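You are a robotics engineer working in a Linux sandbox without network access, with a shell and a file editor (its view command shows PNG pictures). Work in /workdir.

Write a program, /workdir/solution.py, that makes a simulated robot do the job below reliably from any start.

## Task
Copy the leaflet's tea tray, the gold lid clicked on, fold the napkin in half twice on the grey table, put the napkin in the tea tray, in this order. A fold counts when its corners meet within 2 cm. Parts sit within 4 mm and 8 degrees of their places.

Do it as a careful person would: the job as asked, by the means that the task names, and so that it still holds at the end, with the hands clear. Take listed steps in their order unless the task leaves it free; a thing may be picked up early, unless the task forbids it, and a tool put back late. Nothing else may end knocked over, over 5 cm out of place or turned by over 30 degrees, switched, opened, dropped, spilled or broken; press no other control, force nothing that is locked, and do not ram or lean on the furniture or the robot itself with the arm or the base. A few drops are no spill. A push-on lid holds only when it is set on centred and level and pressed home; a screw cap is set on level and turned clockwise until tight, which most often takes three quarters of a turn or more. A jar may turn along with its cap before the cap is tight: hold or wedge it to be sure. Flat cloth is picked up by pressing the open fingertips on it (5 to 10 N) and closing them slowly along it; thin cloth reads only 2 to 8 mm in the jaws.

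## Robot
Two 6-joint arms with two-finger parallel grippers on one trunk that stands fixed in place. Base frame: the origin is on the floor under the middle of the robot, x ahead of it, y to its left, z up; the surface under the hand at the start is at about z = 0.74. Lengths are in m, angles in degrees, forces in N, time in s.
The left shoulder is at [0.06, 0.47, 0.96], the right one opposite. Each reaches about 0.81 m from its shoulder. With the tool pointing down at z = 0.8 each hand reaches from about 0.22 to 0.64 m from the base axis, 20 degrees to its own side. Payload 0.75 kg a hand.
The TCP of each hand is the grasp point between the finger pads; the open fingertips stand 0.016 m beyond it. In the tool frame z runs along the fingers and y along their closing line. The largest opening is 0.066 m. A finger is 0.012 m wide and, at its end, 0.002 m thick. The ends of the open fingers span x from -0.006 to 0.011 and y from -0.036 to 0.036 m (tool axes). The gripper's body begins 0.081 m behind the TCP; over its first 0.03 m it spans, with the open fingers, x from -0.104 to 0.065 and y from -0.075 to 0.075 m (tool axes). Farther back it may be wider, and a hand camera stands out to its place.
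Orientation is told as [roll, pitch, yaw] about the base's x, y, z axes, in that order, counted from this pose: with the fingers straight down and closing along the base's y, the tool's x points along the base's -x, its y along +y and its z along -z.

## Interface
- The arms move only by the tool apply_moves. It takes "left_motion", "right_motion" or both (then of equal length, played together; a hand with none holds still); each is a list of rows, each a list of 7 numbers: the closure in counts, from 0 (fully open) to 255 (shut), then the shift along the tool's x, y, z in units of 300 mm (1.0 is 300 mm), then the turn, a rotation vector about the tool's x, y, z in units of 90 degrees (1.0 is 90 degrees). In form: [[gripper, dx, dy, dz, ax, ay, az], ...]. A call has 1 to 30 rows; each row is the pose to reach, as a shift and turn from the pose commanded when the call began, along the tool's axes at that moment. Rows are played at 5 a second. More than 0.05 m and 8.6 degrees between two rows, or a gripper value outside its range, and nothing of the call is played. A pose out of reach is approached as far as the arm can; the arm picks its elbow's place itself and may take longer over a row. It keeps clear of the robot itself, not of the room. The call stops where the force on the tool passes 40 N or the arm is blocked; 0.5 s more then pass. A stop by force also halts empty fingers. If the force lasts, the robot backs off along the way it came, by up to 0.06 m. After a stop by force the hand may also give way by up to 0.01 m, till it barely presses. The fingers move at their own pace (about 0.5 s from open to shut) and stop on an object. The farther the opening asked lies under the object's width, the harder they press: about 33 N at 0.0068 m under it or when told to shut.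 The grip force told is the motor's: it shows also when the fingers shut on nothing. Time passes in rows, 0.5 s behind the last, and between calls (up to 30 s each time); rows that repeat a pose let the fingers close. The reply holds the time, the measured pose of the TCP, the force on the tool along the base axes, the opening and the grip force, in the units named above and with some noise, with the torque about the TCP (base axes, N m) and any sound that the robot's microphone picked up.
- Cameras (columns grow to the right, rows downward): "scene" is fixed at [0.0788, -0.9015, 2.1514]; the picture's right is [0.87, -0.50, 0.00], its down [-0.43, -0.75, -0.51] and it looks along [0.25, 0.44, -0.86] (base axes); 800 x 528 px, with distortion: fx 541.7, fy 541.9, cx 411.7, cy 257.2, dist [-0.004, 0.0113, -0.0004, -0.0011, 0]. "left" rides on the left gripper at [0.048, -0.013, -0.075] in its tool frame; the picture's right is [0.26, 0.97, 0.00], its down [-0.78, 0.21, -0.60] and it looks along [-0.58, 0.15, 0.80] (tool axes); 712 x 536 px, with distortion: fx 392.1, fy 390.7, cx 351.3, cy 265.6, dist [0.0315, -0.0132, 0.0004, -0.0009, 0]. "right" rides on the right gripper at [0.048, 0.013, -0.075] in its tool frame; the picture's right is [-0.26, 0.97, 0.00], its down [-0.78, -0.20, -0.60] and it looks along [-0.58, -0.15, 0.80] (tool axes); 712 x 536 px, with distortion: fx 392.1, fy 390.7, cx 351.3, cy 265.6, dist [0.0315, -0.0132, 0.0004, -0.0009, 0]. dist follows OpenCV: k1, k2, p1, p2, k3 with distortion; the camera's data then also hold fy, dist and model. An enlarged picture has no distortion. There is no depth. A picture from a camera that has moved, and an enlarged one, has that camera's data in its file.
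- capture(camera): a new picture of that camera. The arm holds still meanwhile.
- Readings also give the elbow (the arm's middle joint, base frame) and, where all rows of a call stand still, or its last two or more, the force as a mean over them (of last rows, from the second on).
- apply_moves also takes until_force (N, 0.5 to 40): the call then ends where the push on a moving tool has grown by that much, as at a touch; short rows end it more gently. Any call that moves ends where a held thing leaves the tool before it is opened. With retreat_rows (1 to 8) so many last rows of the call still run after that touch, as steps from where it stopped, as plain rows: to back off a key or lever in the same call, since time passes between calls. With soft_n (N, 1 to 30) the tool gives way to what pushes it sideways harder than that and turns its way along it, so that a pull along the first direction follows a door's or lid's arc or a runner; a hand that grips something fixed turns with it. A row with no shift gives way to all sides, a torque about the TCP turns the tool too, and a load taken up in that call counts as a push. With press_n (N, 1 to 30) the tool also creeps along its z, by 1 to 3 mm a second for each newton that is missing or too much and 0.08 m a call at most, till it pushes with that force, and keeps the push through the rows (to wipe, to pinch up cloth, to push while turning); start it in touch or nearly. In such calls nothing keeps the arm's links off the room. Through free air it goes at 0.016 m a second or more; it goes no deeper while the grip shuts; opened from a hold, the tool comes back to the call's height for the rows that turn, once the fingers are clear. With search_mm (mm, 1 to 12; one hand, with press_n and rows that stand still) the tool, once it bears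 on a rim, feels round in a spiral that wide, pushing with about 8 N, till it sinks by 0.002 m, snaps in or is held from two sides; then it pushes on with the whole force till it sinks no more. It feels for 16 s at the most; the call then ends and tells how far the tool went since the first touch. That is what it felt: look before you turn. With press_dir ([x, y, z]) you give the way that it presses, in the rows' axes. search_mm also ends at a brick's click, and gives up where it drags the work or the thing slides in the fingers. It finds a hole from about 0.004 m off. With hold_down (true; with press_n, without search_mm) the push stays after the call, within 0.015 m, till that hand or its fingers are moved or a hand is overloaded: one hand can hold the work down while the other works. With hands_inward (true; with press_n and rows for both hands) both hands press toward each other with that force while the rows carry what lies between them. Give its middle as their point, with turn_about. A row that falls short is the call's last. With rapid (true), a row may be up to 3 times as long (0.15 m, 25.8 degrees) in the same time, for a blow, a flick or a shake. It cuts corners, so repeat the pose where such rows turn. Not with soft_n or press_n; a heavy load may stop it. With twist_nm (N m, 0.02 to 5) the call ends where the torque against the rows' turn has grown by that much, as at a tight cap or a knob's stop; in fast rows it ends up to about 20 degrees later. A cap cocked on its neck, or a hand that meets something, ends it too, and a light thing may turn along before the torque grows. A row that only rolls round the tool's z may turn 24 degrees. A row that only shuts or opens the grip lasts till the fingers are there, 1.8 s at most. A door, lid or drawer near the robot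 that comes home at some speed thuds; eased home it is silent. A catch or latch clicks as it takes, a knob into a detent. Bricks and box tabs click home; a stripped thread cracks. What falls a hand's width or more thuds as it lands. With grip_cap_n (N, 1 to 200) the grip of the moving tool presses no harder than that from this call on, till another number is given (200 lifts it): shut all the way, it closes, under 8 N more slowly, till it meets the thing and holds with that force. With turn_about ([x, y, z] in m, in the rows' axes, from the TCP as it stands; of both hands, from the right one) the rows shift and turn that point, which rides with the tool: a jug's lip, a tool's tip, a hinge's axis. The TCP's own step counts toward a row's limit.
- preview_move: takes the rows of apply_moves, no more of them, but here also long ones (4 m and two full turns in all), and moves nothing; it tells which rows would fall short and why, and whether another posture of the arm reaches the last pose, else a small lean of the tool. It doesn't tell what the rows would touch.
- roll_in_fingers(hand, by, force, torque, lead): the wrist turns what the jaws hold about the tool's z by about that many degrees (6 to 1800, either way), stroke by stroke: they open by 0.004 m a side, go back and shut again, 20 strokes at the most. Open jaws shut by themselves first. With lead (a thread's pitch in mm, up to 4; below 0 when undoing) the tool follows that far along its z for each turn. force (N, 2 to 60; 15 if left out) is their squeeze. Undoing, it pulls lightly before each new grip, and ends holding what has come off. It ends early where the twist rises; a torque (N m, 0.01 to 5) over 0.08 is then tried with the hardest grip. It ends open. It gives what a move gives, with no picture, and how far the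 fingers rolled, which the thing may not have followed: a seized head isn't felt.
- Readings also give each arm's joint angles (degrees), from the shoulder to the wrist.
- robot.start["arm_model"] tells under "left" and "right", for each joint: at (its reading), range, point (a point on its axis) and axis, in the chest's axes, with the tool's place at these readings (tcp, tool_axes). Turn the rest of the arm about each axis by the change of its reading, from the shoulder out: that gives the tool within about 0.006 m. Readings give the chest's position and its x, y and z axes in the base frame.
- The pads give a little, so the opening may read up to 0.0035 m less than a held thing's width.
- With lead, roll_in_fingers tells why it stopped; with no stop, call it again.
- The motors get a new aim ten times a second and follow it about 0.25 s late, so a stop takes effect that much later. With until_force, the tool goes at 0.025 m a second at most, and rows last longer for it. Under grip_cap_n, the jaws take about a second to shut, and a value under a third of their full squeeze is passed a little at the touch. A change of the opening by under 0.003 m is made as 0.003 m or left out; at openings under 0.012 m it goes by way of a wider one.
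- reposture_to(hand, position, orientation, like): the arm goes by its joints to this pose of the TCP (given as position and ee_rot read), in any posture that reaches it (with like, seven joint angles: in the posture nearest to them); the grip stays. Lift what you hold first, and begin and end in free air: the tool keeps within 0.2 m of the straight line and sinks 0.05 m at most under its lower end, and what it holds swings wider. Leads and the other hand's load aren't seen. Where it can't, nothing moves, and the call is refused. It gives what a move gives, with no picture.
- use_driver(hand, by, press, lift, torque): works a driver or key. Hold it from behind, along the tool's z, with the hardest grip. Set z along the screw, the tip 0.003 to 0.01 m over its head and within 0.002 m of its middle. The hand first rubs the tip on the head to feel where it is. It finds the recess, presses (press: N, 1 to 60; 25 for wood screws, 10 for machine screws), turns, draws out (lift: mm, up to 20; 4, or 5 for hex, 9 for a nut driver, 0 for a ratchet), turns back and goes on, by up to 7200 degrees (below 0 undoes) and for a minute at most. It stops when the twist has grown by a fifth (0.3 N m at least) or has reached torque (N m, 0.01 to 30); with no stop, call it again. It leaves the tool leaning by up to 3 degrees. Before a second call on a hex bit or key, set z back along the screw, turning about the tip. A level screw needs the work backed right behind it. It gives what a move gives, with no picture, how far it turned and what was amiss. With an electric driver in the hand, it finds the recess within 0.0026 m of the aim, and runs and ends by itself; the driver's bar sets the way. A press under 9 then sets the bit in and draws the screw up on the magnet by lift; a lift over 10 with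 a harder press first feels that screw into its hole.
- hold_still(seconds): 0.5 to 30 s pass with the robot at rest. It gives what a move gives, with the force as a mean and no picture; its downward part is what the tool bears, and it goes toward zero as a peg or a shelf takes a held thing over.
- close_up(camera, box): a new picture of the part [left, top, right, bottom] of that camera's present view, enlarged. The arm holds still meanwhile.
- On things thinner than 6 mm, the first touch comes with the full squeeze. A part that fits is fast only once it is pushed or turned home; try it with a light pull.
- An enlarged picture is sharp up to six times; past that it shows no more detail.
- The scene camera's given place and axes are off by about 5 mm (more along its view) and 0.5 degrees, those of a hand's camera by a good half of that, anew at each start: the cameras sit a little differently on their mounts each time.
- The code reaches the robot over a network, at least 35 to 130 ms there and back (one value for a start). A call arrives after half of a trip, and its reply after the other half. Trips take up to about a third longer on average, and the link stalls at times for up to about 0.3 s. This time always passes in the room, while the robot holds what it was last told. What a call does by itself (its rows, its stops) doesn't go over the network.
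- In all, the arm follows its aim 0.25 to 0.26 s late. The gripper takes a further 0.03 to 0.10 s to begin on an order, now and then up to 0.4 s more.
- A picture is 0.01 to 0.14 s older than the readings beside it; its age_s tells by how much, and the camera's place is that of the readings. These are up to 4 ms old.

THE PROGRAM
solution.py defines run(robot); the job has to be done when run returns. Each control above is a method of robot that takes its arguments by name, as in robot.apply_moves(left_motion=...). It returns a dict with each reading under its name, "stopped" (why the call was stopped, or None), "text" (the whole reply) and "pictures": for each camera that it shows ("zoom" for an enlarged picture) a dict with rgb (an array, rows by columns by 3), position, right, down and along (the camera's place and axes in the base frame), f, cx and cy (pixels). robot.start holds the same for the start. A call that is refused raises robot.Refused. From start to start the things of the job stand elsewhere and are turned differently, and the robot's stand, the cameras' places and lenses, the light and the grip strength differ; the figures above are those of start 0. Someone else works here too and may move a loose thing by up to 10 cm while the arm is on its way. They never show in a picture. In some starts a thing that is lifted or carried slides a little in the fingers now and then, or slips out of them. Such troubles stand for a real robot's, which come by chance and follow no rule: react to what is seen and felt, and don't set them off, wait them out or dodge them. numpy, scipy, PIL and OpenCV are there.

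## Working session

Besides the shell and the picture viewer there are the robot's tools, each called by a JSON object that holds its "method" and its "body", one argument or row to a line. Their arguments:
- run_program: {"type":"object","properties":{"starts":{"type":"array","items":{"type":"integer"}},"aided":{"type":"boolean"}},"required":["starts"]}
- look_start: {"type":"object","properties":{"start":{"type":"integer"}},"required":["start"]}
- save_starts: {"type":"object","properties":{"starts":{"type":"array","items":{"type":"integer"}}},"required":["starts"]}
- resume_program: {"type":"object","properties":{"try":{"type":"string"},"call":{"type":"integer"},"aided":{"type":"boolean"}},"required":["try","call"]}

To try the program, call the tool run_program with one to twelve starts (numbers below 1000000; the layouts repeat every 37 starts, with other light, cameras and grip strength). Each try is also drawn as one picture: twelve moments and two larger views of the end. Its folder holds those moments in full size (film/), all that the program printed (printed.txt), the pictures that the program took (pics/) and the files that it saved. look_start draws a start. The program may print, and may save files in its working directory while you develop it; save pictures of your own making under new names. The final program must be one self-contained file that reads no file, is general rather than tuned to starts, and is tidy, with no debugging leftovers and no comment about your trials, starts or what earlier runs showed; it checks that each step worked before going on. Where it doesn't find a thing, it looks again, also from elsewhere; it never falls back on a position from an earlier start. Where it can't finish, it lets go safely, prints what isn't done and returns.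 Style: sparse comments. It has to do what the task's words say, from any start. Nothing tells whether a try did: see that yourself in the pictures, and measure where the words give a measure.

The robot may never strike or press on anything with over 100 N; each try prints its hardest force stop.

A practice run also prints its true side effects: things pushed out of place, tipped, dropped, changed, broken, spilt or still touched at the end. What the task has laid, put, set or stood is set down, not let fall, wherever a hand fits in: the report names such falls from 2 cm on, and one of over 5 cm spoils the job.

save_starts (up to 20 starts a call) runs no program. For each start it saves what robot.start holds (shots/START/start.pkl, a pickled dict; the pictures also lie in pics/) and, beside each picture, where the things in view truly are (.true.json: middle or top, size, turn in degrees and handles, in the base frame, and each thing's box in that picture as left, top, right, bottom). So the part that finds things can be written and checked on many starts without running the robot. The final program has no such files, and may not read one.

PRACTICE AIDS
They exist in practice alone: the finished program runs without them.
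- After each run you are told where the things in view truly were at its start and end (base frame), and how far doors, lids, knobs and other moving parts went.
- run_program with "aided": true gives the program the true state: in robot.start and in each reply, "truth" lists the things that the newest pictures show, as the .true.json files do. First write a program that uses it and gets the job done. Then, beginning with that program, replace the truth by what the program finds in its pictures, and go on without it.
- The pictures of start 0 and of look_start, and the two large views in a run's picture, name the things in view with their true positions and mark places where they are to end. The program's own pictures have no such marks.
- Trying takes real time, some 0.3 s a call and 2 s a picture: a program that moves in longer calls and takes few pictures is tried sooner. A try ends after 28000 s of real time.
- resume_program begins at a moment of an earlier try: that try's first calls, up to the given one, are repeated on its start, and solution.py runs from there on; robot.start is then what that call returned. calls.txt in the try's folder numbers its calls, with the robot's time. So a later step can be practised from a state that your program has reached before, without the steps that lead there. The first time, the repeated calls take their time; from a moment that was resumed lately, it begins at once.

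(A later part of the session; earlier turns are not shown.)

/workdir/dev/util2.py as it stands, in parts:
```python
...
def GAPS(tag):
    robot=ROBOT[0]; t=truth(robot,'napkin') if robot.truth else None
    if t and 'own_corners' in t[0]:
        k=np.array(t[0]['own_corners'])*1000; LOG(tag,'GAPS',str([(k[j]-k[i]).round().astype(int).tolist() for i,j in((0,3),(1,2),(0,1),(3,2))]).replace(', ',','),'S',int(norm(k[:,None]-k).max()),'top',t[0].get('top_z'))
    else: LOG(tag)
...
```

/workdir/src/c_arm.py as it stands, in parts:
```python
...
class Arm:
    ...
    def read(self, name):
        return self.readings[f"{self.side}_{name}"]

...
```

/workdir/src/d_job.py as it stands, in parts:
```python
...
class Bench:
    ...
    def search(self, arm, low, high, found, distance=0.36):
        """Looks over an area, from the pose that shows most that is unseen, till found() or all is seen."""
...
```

```bash
cd /workdir; cat > dev/e48.py <<'E'
import glob,re,sys,numpy as np
run,pat=sys.argv[1:3]
for d in sorted(glob.glob(f'/workdir/runs/{run}_start*'),key=lambda s:int(s.split('start')[-1])):
    T=open(d+'/log.txt').read(); v=re.search(r'VARIANT (.*)',T); out=[]
    if v and len(sys.argv)>3: v=str(eval(v.group(1))[int(sys.argv[3])])
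    else: v=v.group(1) if v else ''
    for l in T.splitlines():
        l=re.sub(r'^\[\d+ \d+\] +','',l)
        if not re.search(pat,l): continue
        g=re.search(r'(.*) GAPS (\[\[.*?\]\]) S (\d+) top (\S+)',l)
        if g:
            G=np.array(eval(g.group(2))); S=int(g.group(3)); top=round(float(g.group(4))*1000-740)
            out.append(f"{g.group(1)}: {G[0,0]},{G[0,1]} {G[1,0]},{G[1,1]}"+(f" h{G[3,0]},{G[3,1]} S{S}" if S<150 else '')+(f" z{G[0,2]}" if abs(G[0,2])>4 else '')+f" ^{top}")
        else: out.append(re.sub(r'\s+',' ',l).replace(', ',',')[:60])
    print(d.split('start')[-1],v.replace(' ',''),'|',' | '.join(out))
E
python dev/e48.py 053 "^1 |^z |FOLD 1" 0 | sed 's/1 wipe 0.0//g'; echo; python dev/e48.py 053 "2 hang0|2 laid|FOLD 2" 1; echo; python dev/e48.py 053 "^3 |PINCH 3|IN TRAY" 2
```

```text
12 (0,14,3,0) | 1 open: 6,-6 5,-7 ^32 | z [np.float64(15.2),np.float64(13.4)] | 08: 6,-6 5,-7 ^19 | 16: 6,-6 4,-6 ^15 | 24: 4,-7 4,-7 ^14 | 32: 4,-7 4,-7 ^14 | 42: 4,-7 5,-7 ^14 | z [np.float64(3.1),np.float64(2.9)] | FOLD 1: 4,-7 5,-7 ^14
49 (0,14,5,-3) | 1 open: 8,-8 7,-9 ^33 | z [np.float64(14.7),np.float64(15.0)] | 08: 8,-8 8,-9 ^20 | 16: 8,-8 7,-8 ^16 | 24: 5,-10 7,-8 ^14 | 32: 5,-9 7,-8 ^14 | 42: 5,-9 7,-8 ^14 | z [np.float64(4.7),np.float64(5.2)] | FOLD 1: 5,-9 7,-8 ^14
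86 (0,14,7,0) | 1 open: 6,-7 5,-7 ^27 | z [np.float64(13.3),np.float64(15.9)] | 08: 5,-7 5,-7 ^16 | 16: 4,-7 5,-7 ^14 | 24: 4,-7 5,-7 ^14 | 32: 5,-7 5,-7 ^14 | 42: 5,-7 5,-7 ^14 | z [np.float64(7.3),np.float64(6.6)] | FOLD 1: 5,-7 5,-7 ^14
123 (0,14,9,-3) | 1 open: 5,-8 6,-8 ^31 | z [np.float64(15.0),np.float64(14.8)] | 08: 5,-8 6,-8 ^23 | 16: 5,-8 6,-8 ^15 | 24: 5,-8 6,-8 ^14 | 32: 5,-8 6,-8 ^14 | 42: 5,-8 6,-8 ^14 | z [np.float64(9.1),np.float64(8.3)] | FOLD 1: 5,-8 6,-8 ^14
160 (0,14,12,0) | 1 open: 4,-8 7,-8 ^26 | z [np.float64(14.1),np.float64(13.5)] | 08: 4,-8 7,-8 ^15 | 16: 4,-8 7,-8 ^15 | 24: 3,-8 7,-8 ^15 | 32: 4,-8 7,-8 ^15 | 42: 4,-8 7,-8 ^15 | z [np.float64(11.6),np.float64(12.1)] | FOLD 1: 4,-8 7,-8 ^15
197 (0,14,5,0) | 1 open: 4,-7 7,-8 ^30 | z [np.float64(13.4),np.float64(14.7)] | 08: 4,-7 7,-8 ^17 | 16: 4,-8 7,-8 ^16 | 24: 3,-8 6,-7 ^15 | 32: 4,-9 6,-7 ^15 | 42: 3,-9 6,-7 ^15 | z [np.float64(4.4),np.float64(5.2)] | FOLD 1: 3,-9 6,-7 ^15
234 (12,5,3,0) | 1 open: 9,-8 3,-7 ^20 | z [np.float64(5.6),np.float64(4.9)] | 08: 9,-8 3,-7 ^15 | 16: 7,-8 4,-7 ^15 | 24: 7,-8 4,-7 ^15 | 32: 7,-8 4,-7 ^15 | 42: 7,-8 4,-7 ^14 | z [np.float64(3.0),np.float64(2.7)] | FOLD 1: 7,-8 4,-7 ^14
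271 (12,5,5,-3) | 1 open: 4,-9 5,-8 ^18 | z [np.float64(4.8),np.float64(4.6)] | 08: 3,-9 5,-8 ^15 | 16: 3,-9 6,-8 ^15 | 24: 3,-9 6,-8 ^15 | 32: 3,-9 5,-8 ^15 | 42: 3,-9 5,-8 ^15 | z [np.float64(4.4),np.float64(5.5)] | FOLD 1: 3,-9 5,-8 ^15
308 (12,5,7,0) | 1 open: 3,-9 4,-7 ^19 | z [np.float64(5.7),np.float64(6.0)] | 08: 3,-9 4,-7 ^14 | 16: 3,-9 4,-7 ^14 | 24: 3,-9 4,-7 ^14 | 32: 3,-9 4,-7 ^14 | 42: 3,-9 4,-7 ^14 | z [np.float64(6.6),np.float64(6.7)] | FOLD 1: 3,-9 4,-7 ^14
345 (12,5,10,0) | 1 open: 3,-9 3,-8 ^18 | z [np.float64(5.1),np.float64(4.8)] | 08: 3,-9 3,-8 ^15 | 16: 3,-9 3,-8 ^15 | 24: 3,-9 3,-8 ^15 | 32: 3,-9 3,-8 ^15 | 42: 3,-9 3,-8 ^15 | z [np.float64(8.8),np.float64(10.1)] | FOLD 1: 3,-9 3,-8 ^15
382 (12,2,3,-3) | 1 open: 11,-7 3,-5 ^17 | z [np.float64(4.5),np.float64(3.2)] | 08: 10,-7 3,-5 ^15 | 16: 9,-7 3,-5 ^15 | 24: 9,-7 3,-5 ^15 | 32: 9,-7 3,-5 ^15 | 42: 9,-7 3,-5 ^15 | z [np.float64(2.8),np.float64(3.5)] | FOLD 1: 9,-7 3,-5 ^15
419 (12,2,6,0) | 1 open: 2,-10 4,-9 ^15 | z [np.float64(3.4),np.float64(3.6)] | 08: 1,-10 4,-9 ^15 | 16: 1,-10 4,-9 ^15 | 24: 1,-10 4,-9 ^15 | 32: 1,-10 4,-9 ^15 | 42: 1,-10 4,-9 ^15 | z [np.float64(5.9),np.float64(4.8)] | FOLD 1: 1,-10 4,-9 ^15

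12 (40,9) | 2 hang0: 8,-2 4,11 h7,-29 S43 ^205 | 2 laid: 11,1 4,6 h6,-12 S21 ^42 | FOLD 2: 12,0 5,6 h6,-11 S21 ^26 | FOLD 2: 12,0 5,6 h6,-11 S21 ^26 | FOLD 2: 12,0 5,6 h6,-11 S21 ^26 | FOLD 2: 12,0 5,6 h6,-11 S21 ^26
49 (40,4) | 2 hang0: 16,1 -4,-1 h-22,-20 S29 ^207 | 2 laid: 20,2 -7,18 h-21,-2 S24 ^44 | FOLD 2: 20,0 -4,15 h-21,0 S22 ^33 | FOLD 2: 19,-2 -4,15 h-20,-3 S24 ^35 | FOLD 2: 19,-2 -4,15 h-20,-4 S24 ^40
86 (55,6) | 2 hang0: 130,40 44,-9 h-62,-86 S142 z-41 ^209 | 2 laid: 157,62 65,-15 ^49 | FOLD 2: 157,62 65,51 ^39
123 (40,9) | 2 hang0: 11,-2 9,4 h16,-24 S37 ^206 | 2 laid: 13,4 12,21 h22,-4 S35 ^43 | FOLD 2: 15,3 13,16 h13,-1 S28 ^26
160 (40,4) | 2 hang0: 14,-2 8,1 h16,-38 S50 z-5 ^207 | 2 laid: 17,1 10,11 h9,-5 S26 ^43 | FOLD 2: 16,3 9,13 h7,-3 S23 ^32
197 (55,6) | 2 hang0: 4,0 7,0 h10,-30 S33 ^206 | 2 laid: 11,4 10,12 h9,-9 S21 ^46 | FOLD 2: 11,4 9,13 h9,-4 S20 ^28
234 (40,9) | 2 hang0: 15,-6 0,1 h-3,-34 S42 ^204 | 2 laid: 16,0 2,13 h-1,0 S18 ^42 | FOLD 2: 17,-1 3,13 h-2,-1 S19 ^33
271 (40,4) | 2 hang0: 12,-3 -1,4 h-1,-35 S43 ^206 | 2 laid: 15,1 4,18 h4,0 S22 ^40 | FOLD 2: 15,0 4,15 h3,-1 S21 ^23 | FOLD 2: 16,1 4,16 h3,0 S21 ^25 | FOLD 2: 15,1 3,16 h3,0 S21 ^25 | FOLD 2: 15,-1 3,16 h3,-1 S23 ^27
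308 (55,6) | 2 hang0: 13,-1 0,1 h3,-30 S35 z-5 ^206 | 2 laid: 16,5 2,15 h4,-1 S21 ^49 | FOLD 2: 17,4 3,16 h3,-2 S22 ^26
345 (40,9) | 2 hang0: 17,-1 5,1 h-4,-28 S33 z-5 ^206 | 2 laid: 20,5 5,22 h-2,0 S23 ^44 | FOLD 2: 20,4 6,20 h-2,0 S21 ^31
382 (40,4) | 2 hang0: 14,2 6,8 h2,-11 S19 ^207 | 2 laid: 21,0 6,14 h0,-5 S24 ^44 | FOLD 2: 19,1 7,13 h0,-5 S20 ^36 | FOLD 2: 19,1 7,13 h0,-5 S20 ^36
419 (55,6) | 2 hang0: 4,0 6,1 h8,-39 S41 ^207 | 2 laid: 12,1 11,25 h6,-1 S27 ^47 | FOLD 2: 11,1 9,18 h6,0 S20 ^36

12 ('X',12,30,0) | 3 pressed: 12,1 5,6 h6,-11 S20 ^26 | PINCH 3 0.0075 | 3 pinched: 12,2 5,6 h5,-10 S18 ^32 | 3 lifted: 15,1 6,6 h4,-10 S21 ^37 | 3 before: 15,0 6,5 h4,-10 S21 ^40 | 3 laid: 16,2 6,4 h3,-9 S20 ^37 | IN TRAY: 17,2 6,3 h2,-9 S20 ^37 | IN TRAY: 16,3 6,4 h2,-9 S19 ^31
49 ('P',22,20,22) | 3 pressed: 19,-1 -4,15 h-20,-3 S24 ^41 | PINCH 3 0.0 | 3 pinched: 19,-1 -4,15 h-20,-4 S24 ^39 | 3 pressed: 20,-2 -4,15 h-21,-3 S24 ^46 | PINCH 3 0.0 | 3 pinched: 19,-2 -4,15 h-20,-4 S24 ^50 | 3 pressed: 20,0 -4,15 h-20,-4 S24 ^42 | PINCH 3 0.007 | 3 pinched: 22,4 -4,16 h-20,-3 S24 ^50 | 3 lifted: 23,2 -3,16 h-21,-2 S25 ^57 | 3 before: 22,1 -1,16 h-20,-1 S25 ^51 | 3 laid: 22,1 -1,17 h-19,-1 S25 ^46 | IN TRAY: 22,1 -1,18 h-20,-1 S26 ^45 | IN TRAY: 20,0 1,6 h-19,0 S20 ^45
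86 ('X',20,30,0) | 3 pressed: 158,62 65,51 ^39 | PINCH 3 0.0071 | 3 pinched: 157,70 65,52 ^40 | 3 lifted: 157,67 65,51 ^40 | 3 before: 157,67 65,51 ^40 | 3 laid: 157,67 65,51 ^40 | IN TRAY: 157,67 65,51 ^40 | IN TRAY: 157,67 65,51 ^40
123 ('P',50,14,0) | 3 pressed: 15,3 13,16 h13,-1 S28 ^26 | PINCH 3 0.0078 | 3 pinched: 15,3 14,16 h13,-1 S28 ^38 | 3 lifted: 13,5 15,16 h11,3 S25 ^59 | 3 before: 12,9 12,17 h9,6 S25 ^72 | 3 laid: 14,10 15,12 h2,8 S24 ^55 | IN TRAY: 14,8 15,11 h2,7 S22 ^40 | IN TRAY: 16,8 14,10 h2,6 S22 ^40
160 ('X',12,50,0) | 3 pressed: 18,6 9,12 h7,-4 S25 ^33 | PINCH 3 0.0032 | 3 pinched: 19,33 9,12 h7,-2 S40 ^33 | 3 lifted: 25,42 10,11 h7,-3 S50 ^48 | 3 before: 23,45 10,11 h8,-3 S52 ^49 | 3 laid: 11,42 12,12 h7,-3 S43 ^44 | IN TRAY: 2,44 10,14 h7,-2 S44 ^38 | IN TRAY: 2,44 10,14 h7,-2 S44 ^38
197 ('P',30,22,30) | 3 pressed: 12,4 10,13 h9,-5 S21 ^27 | PINCH 3 0.0047 | 3 pinched: 11,4 9,13 h10,-4 S21 ^31 | 3 lifted: 12,3 10,13 h10,-5 S22 ^49 | 3 before: 11,4 8,13 h10,-4 S21 ^61 | 3 laid: 12,8 8,15 h11,-4 S23 ^49 | IN TRAY: 11,8 8,15 h12,-4 S23 ^32 | IN TRAY: 12,6 9,14 h12,-4 S24 ^32
234 ('X',20,50,0) | 3 pressed: 17,-1 3,13 h-2,-1 S19 ^30 | PINCH 3 0.0048 | 3 pinched: 19,7 3,13 h-2,-1 S20 ^29 | 3 lifted: 12,12 3,14 h-2,-1 S17 ^44 | 3 before: 13,11 3,14 h-3,0 S17 ^46 | 3 laid: 18,17 5,14 h-2,0 S24 ^45 | IN TRAY: 26,21 5,14 h-2,-1 S33 ^41 | IN TRAY: 38,10 5,1 h-2,0 S39 z-6 ^41
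271 ('P',15,20,25) | 3 pressed: 15,0 4,16 h3,0 S21 ^25 | PINCH 3 0.0 | 3 pinched: 15,1 4,16 h3,-1 S21 ^25 | 3 pressed: 15,0 4,16 h3,0 S21 ^26 | PINCH 3 0.0 | 3 pinched: 15,1 3,16 h3,0 S21 ^25 | 3 pressed: 15,-2 3,16 h3,-1 S24 ^27 | PINCH 3 0.0 | 3 pinched: 15,-2 3,16 h3,-1 S24 ^27 | 3 pressed: 15,-2 3,16 h3,0 S23 ^27 | PINCH 3 0.0059 | 3 pinched: 15,-2 3,16 h3,0 S23 ^27 | 3 lifted: 15,-2 3,16 h3,0 S23 ^25 | 3 before: 15,-2 3,16 h3,0 S23 ^25 | 3 laid: 15,-2 3,16 h3,0 S23 ^25
308 ('X',28,40,0) | 3 pressed: 17,4 3,16 h3,-2 S22 ^26 | PINCH 3 0.0043 | 3 pinched: 17,16 2,15 h3,-2 S24 ^34 | 3 lifted: 7,22 2,16 h3,-1 S23 ^46 | 3 before: 7,22 2,16 h3,-1 S23 ^46 | 3 laid: 5,25 6,15 h3,-2 S25 ^38 | IN TRAY: 0,21 5,15 h3,-2 S21 ^40 | IN TRAY: 3,11 4,3 h2,0 S18 z-13 ^42
345 ('P',50,14,0) | 3 pressed: 20,4 6,20 h-2,0 S21 ^31 | PINCH 3 0.0072 | 3 pinched: 20,4 5,20 h-2,1 S20 ^44 | 3 lifted: 20,4 8,19 h-4,3 S20 ^68 | 3 before: 19,7 6,20 h-4,3 S20 ^68 | 3 laid: 19,8 6,16 h-5,6 S20 ^53 | IN TRAY: 20,8 6,16 h-6,5 S21 ^42 | IN TRAY: 21,0 6,3 h-8,0 S24 z-13 ^37
382 ('X',16,40,0) | 3 pressed: 19,-1 7,12 h1,-4 S21 ^32 | PINCH 3 0.0081 | 3 pinched: 21,5 7,12 h1,-3 S22 ^35 | 3 lifted: 21,-2 5,13 h2,-3 S25 ^51 | 3 before: 21,-2 5,13 h2,-3 S25 ^53 | 3 laid: 24,-2 5,11 h2,-4 S27 ^43 | IN TRAY: 23,-6 6,10 h3,-6 S29 ^40 | IN TRAY: 24,0 6,8 h2,-1 S26 ^40
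419 ('P',35,20,22) | 3 pressed: 12,1 9,17 h6,-1 S19 ^37 | PINCH 3 0.0024 | 3 pinched: 13,3 8,17 h5,-1 S18 ^45 | 3 lifted: 12,3 9,17 h3,3 S19 ^62 | 3 before: 13,4 9,17 h3,3 S19 ^66 | 3 laid: 14,5 8,9 h1,6 S18 ^56 | IN TRAY: 13,4 8,9 h1,5 S16 ^50 | IN TRAY: 7,-4 8,9 h0,4 S12 ^50
```

```bash
cd /workdir; cat runs/0[2-4]*/log.txt | grep GAPS | sed -E 's/^\[[0-9]+ [0-9]+\] +//; s/ GAPS.*//' | sort | uniq -c | sort -rn | head -50 | awk '{printf "%s; ", $0}' | tr -s ' '; echo; grep -hE "1 (hang|up|lifted|pinched)" runs/0[2-4]*/log.txt | cut -c1-120 | head -40; python dev/sq.py dev/n114.jpg "FOLD 2" 053;  python dev/sq.py dev/n115.jpg "IN TRAY" 053; python - <<'E'
import cv2,numpy as np
cv2.imwrite('/workdir/dev/n116.jpg',np.vstack([cv2.imread('/workdir/dev/n114.jpg'),cv2.imread('/workdir/dev/n115.jpg')]))
E
```

```text
 264 FOLD 2; 264 2 laid; 253 FOLD 1; 235 3 laid; 208 END; 200 3 pinched; 174 2 pinched; 140 pinched; 139 2 hang; 130 2 hang0; 119 3 rim; 106 1 laid; 91 3 pressed; 90 3 half; 79 3 lifted; 60 SPUN; 60 IN TRAY; 53 2 pressed; 50 2 mid; 49 SPUN 2; 46 2 raised; 41 2 half; 40 2 free; 36 3 turned; 36 2 hang1; 33 inch closed; 31 3 drawn; 26 1 laying; 26 1 hang; 24 STRIP; 23 pushed; 22 closed; 21 down; 20 2 opened; 17 2 dragged; 15 2 laying; 13 3 hang; 12 INCH b 35 40 16 6; 12 1 rubbed; 12 1 rub pressed; 10 spread 2; 10 spread 1; 10 TIDY; 10 T1 off; 10 T1 held; 10 T0 off; 10 T0 held; 10 RUBBED; 10 FINAL; 10 2 spread; 
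[45 80] 1 hang GAPS [[8, -10, -1], [5, -10, 4], [-16, -343, -1], [-19, -343, 4]] open 0.08 top 0.925
[48 85] 1 hang GAPS [[10, -11, -2], [14, -12, -2], [-22, -341, -1], [-18, -342, -1]] open 0.11 top 0.926
[48 84] 1 hang GAPS [[-1, -21, -2], [-2, -18, 19], [-3, -344, 4], [-4, -341, 25]] open 0.1 top 0.923
[46 78] 1 hang GAPS [[16, -21, -4], [19, -24, 16], [-8, -339, 9], [-5, -342, 29]] open 0.11 top 0.922
[45 78] 1 hang GAPS [[0, -8, -2], [13, -10, -1], [-20, -340, 0], [-7, -342, 1]] open 0.09 top 0.925
[47 76] 1 hang GAPS [[16, -10, 6], [6, -8, 5], [-16, -343, -4], [-26, -341, -5]] open 0.08 top 0.924
[44 80] 1 hang GAPS [[12, -18, -4], [15, -17, 24], [-7, -343, 0], [-4, -342, 28]] open 0.11 top 0.925
[47 80] 1 hang GAPS [[4, -9, -2], [9, -10, 1], [-15, -342, -1], [-10, -343, 2]] open 0.08 top 0.927
[42 76] 1 hang GAPS [[13, -10, 2], [8, -9, 3], [-19, -343, 5], [-24, -342, 6]] open 0.09 top 0.93
[42 85] 1 hang GAPS [[10, -11, -1], [7, -10, 1], [-13, -344, 0], [-16, -343, 2]] open 0.09 top 0.925
[42 83] 1 hang GAPS [[14, -10, 1], [8, -11, 3], [-13, -342, -2], [-19, -343, 0]] open 0.09 top 0.924
[41 79] 1 hang GAPS [[2, -8, -1], [12, -10, 1], [-20, -342, 1], [-10, -344, 3]] open 0.08 top 0.926
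[43 80] 1 hang GAPS [[22, -10, 0], [7, -11, 2], [5, -343, -1], [-10, -344, 1]] open 0.1 top 0.924
[41 78] 1 hang GAPS [[9, -9, 1], [9, -9, 1], [-22, -343, 2], [-22, -343, 2]] open 0.09 top 0.924
[41 81] 1 hang GAPS [[2, -10, 0], [20, -10, 1], [-14, -343, -5], [4, -343, -4]] open 0.11 top 0.921
[43 81] 1 hang GAPS [[14, -11, 2], [6, -10, 3], [-26, -342, 0], [-34, -341, 1]] open 0.09 top 0.924
[42 78] 1 hang GAPS [[19, -10, -1], [4, -10, 3], [-6, -343, -1], [-21, -343, 3]] open 0.09 top 0.925
[45 83] 1 hang GAPS [[8, -11, -1], [7, -11, 2], [-18, -343, -2], [-19, -343, 1]] open 0.11 top 0.925
[44 82] 1 hang GAPS [[5, -9, 0], [10, -9, 1], [-17, -343, -2], [-12, -343, -1]] open 0.08 top 0.923
[41 74] 1 hang GAPS [[7, -11, -1], [5, -10, 0], [-28, -342, 1], [-30, -341, 2]] open 0.11 top 0.925
[41 75] 1 hang GAPS [[5, -11, -1], [5, -10, 3], [-20, -343, -1], [-20, -342, 3]] open 0.11 top 0.925
[42 78] 1 hang GAPS [[2, -9, 1], [10, -10, 2], [-20, -342, 0], [-12, -343, 1]] open 0.09 top 0.926
[42 78] 1 hang GAPS [[1, -9, 0], [6, -9, 1], [-17, -343, -2], [-12, -343, -1]] open 0.1 top 0.924
[49 97] 1 hang GAPS [[2, -9, 0], [18, -11, 4], [-14, -342, -2], [2, -344, 2]] open 0.1 top 0.925
[41 78] 1 hang GAPS [[13, -11, 1], [5, -10, 1], [-24, -342, -5], [-32, -341, -5]] open 0.12 top 0.921
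[43 79] 1 hang GAPS [[25, -8, 3], [8, -7, 2], [3, -343, 7], [-14, -342, 6]] open 0.08 top 0.927
[43 80]   1 hang [[273, 253, 755], [269, -90, 749], [272, -100, 754], [286, 243, 754]] 0.09 0.921 {}
[44 85]   1 hang [[277, 253, 754], [265, -90, 750], [272, -97, 751], [286, 245, 755]] 0.08 0.92 {}
[44 85]   1 hang [[271, 251, 754], [269, -92, 751], [275, -100, 752], [279, 242, 753]] 0.07 0.92 {}
[42 78]   1 hang [[288, 249, 752], [262, -94, 751], [273, -102, 751], [302, 240, 754]] 0.09 0.919 {}
[40 74]   1 hang [[278, 251, 755], [268, -92, 749], [277, -102, 752], [294, 241, 755]] 0.08 0.921 {}
[40 87]   1 hang [[283, 254, 753], [264, -89, 750], [268, -98, 753], [298, 244, 754]] 0.09 0.92 {}
[40 77]   1 hang [[291, 253, 754], [269, -89, 750], [291, -100, 752], [292, 243, 754]] 0.1 0.92 {}
[49 100]   1 hang [[279, 253, 753], [263, -90, 751], [267, -98, 753], [299, 243, 755]] 0.09 0.921 {}
[40 80]   1 hang [[290, 251, 754], [274, -93, 750], [293, -102, 752], [296, 241, 755]] 0.11 0.921 {}
[42 79]   1 hang [[287, 251, 754], [270, -92, 750], [276, -101, 751], [289, 242, 755]] 0.08 0.92 {}
[42 80]   1 hang [[262, 250, 752], [246, -93, 748], [254, -102, 750], [277, 240, 753]] 0.09 0.919 {}
[45 86]   1 hang [[248, 253, 752], [245, -90, 749], [248, -99, 750], [255, 244, 752]] 0.09 0.918 {}
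[40 82]   1 hang [[252, 252, 751], [245, -91, 747], [250, -100, 750], [271, 242, 752]] 0.09 0.918 {}
[42 78]   1 hang [[261, 252, 750], [243, -91, 748], [244, -99, 751], [278, 242, 751]] 0.1 0.917 {}
```

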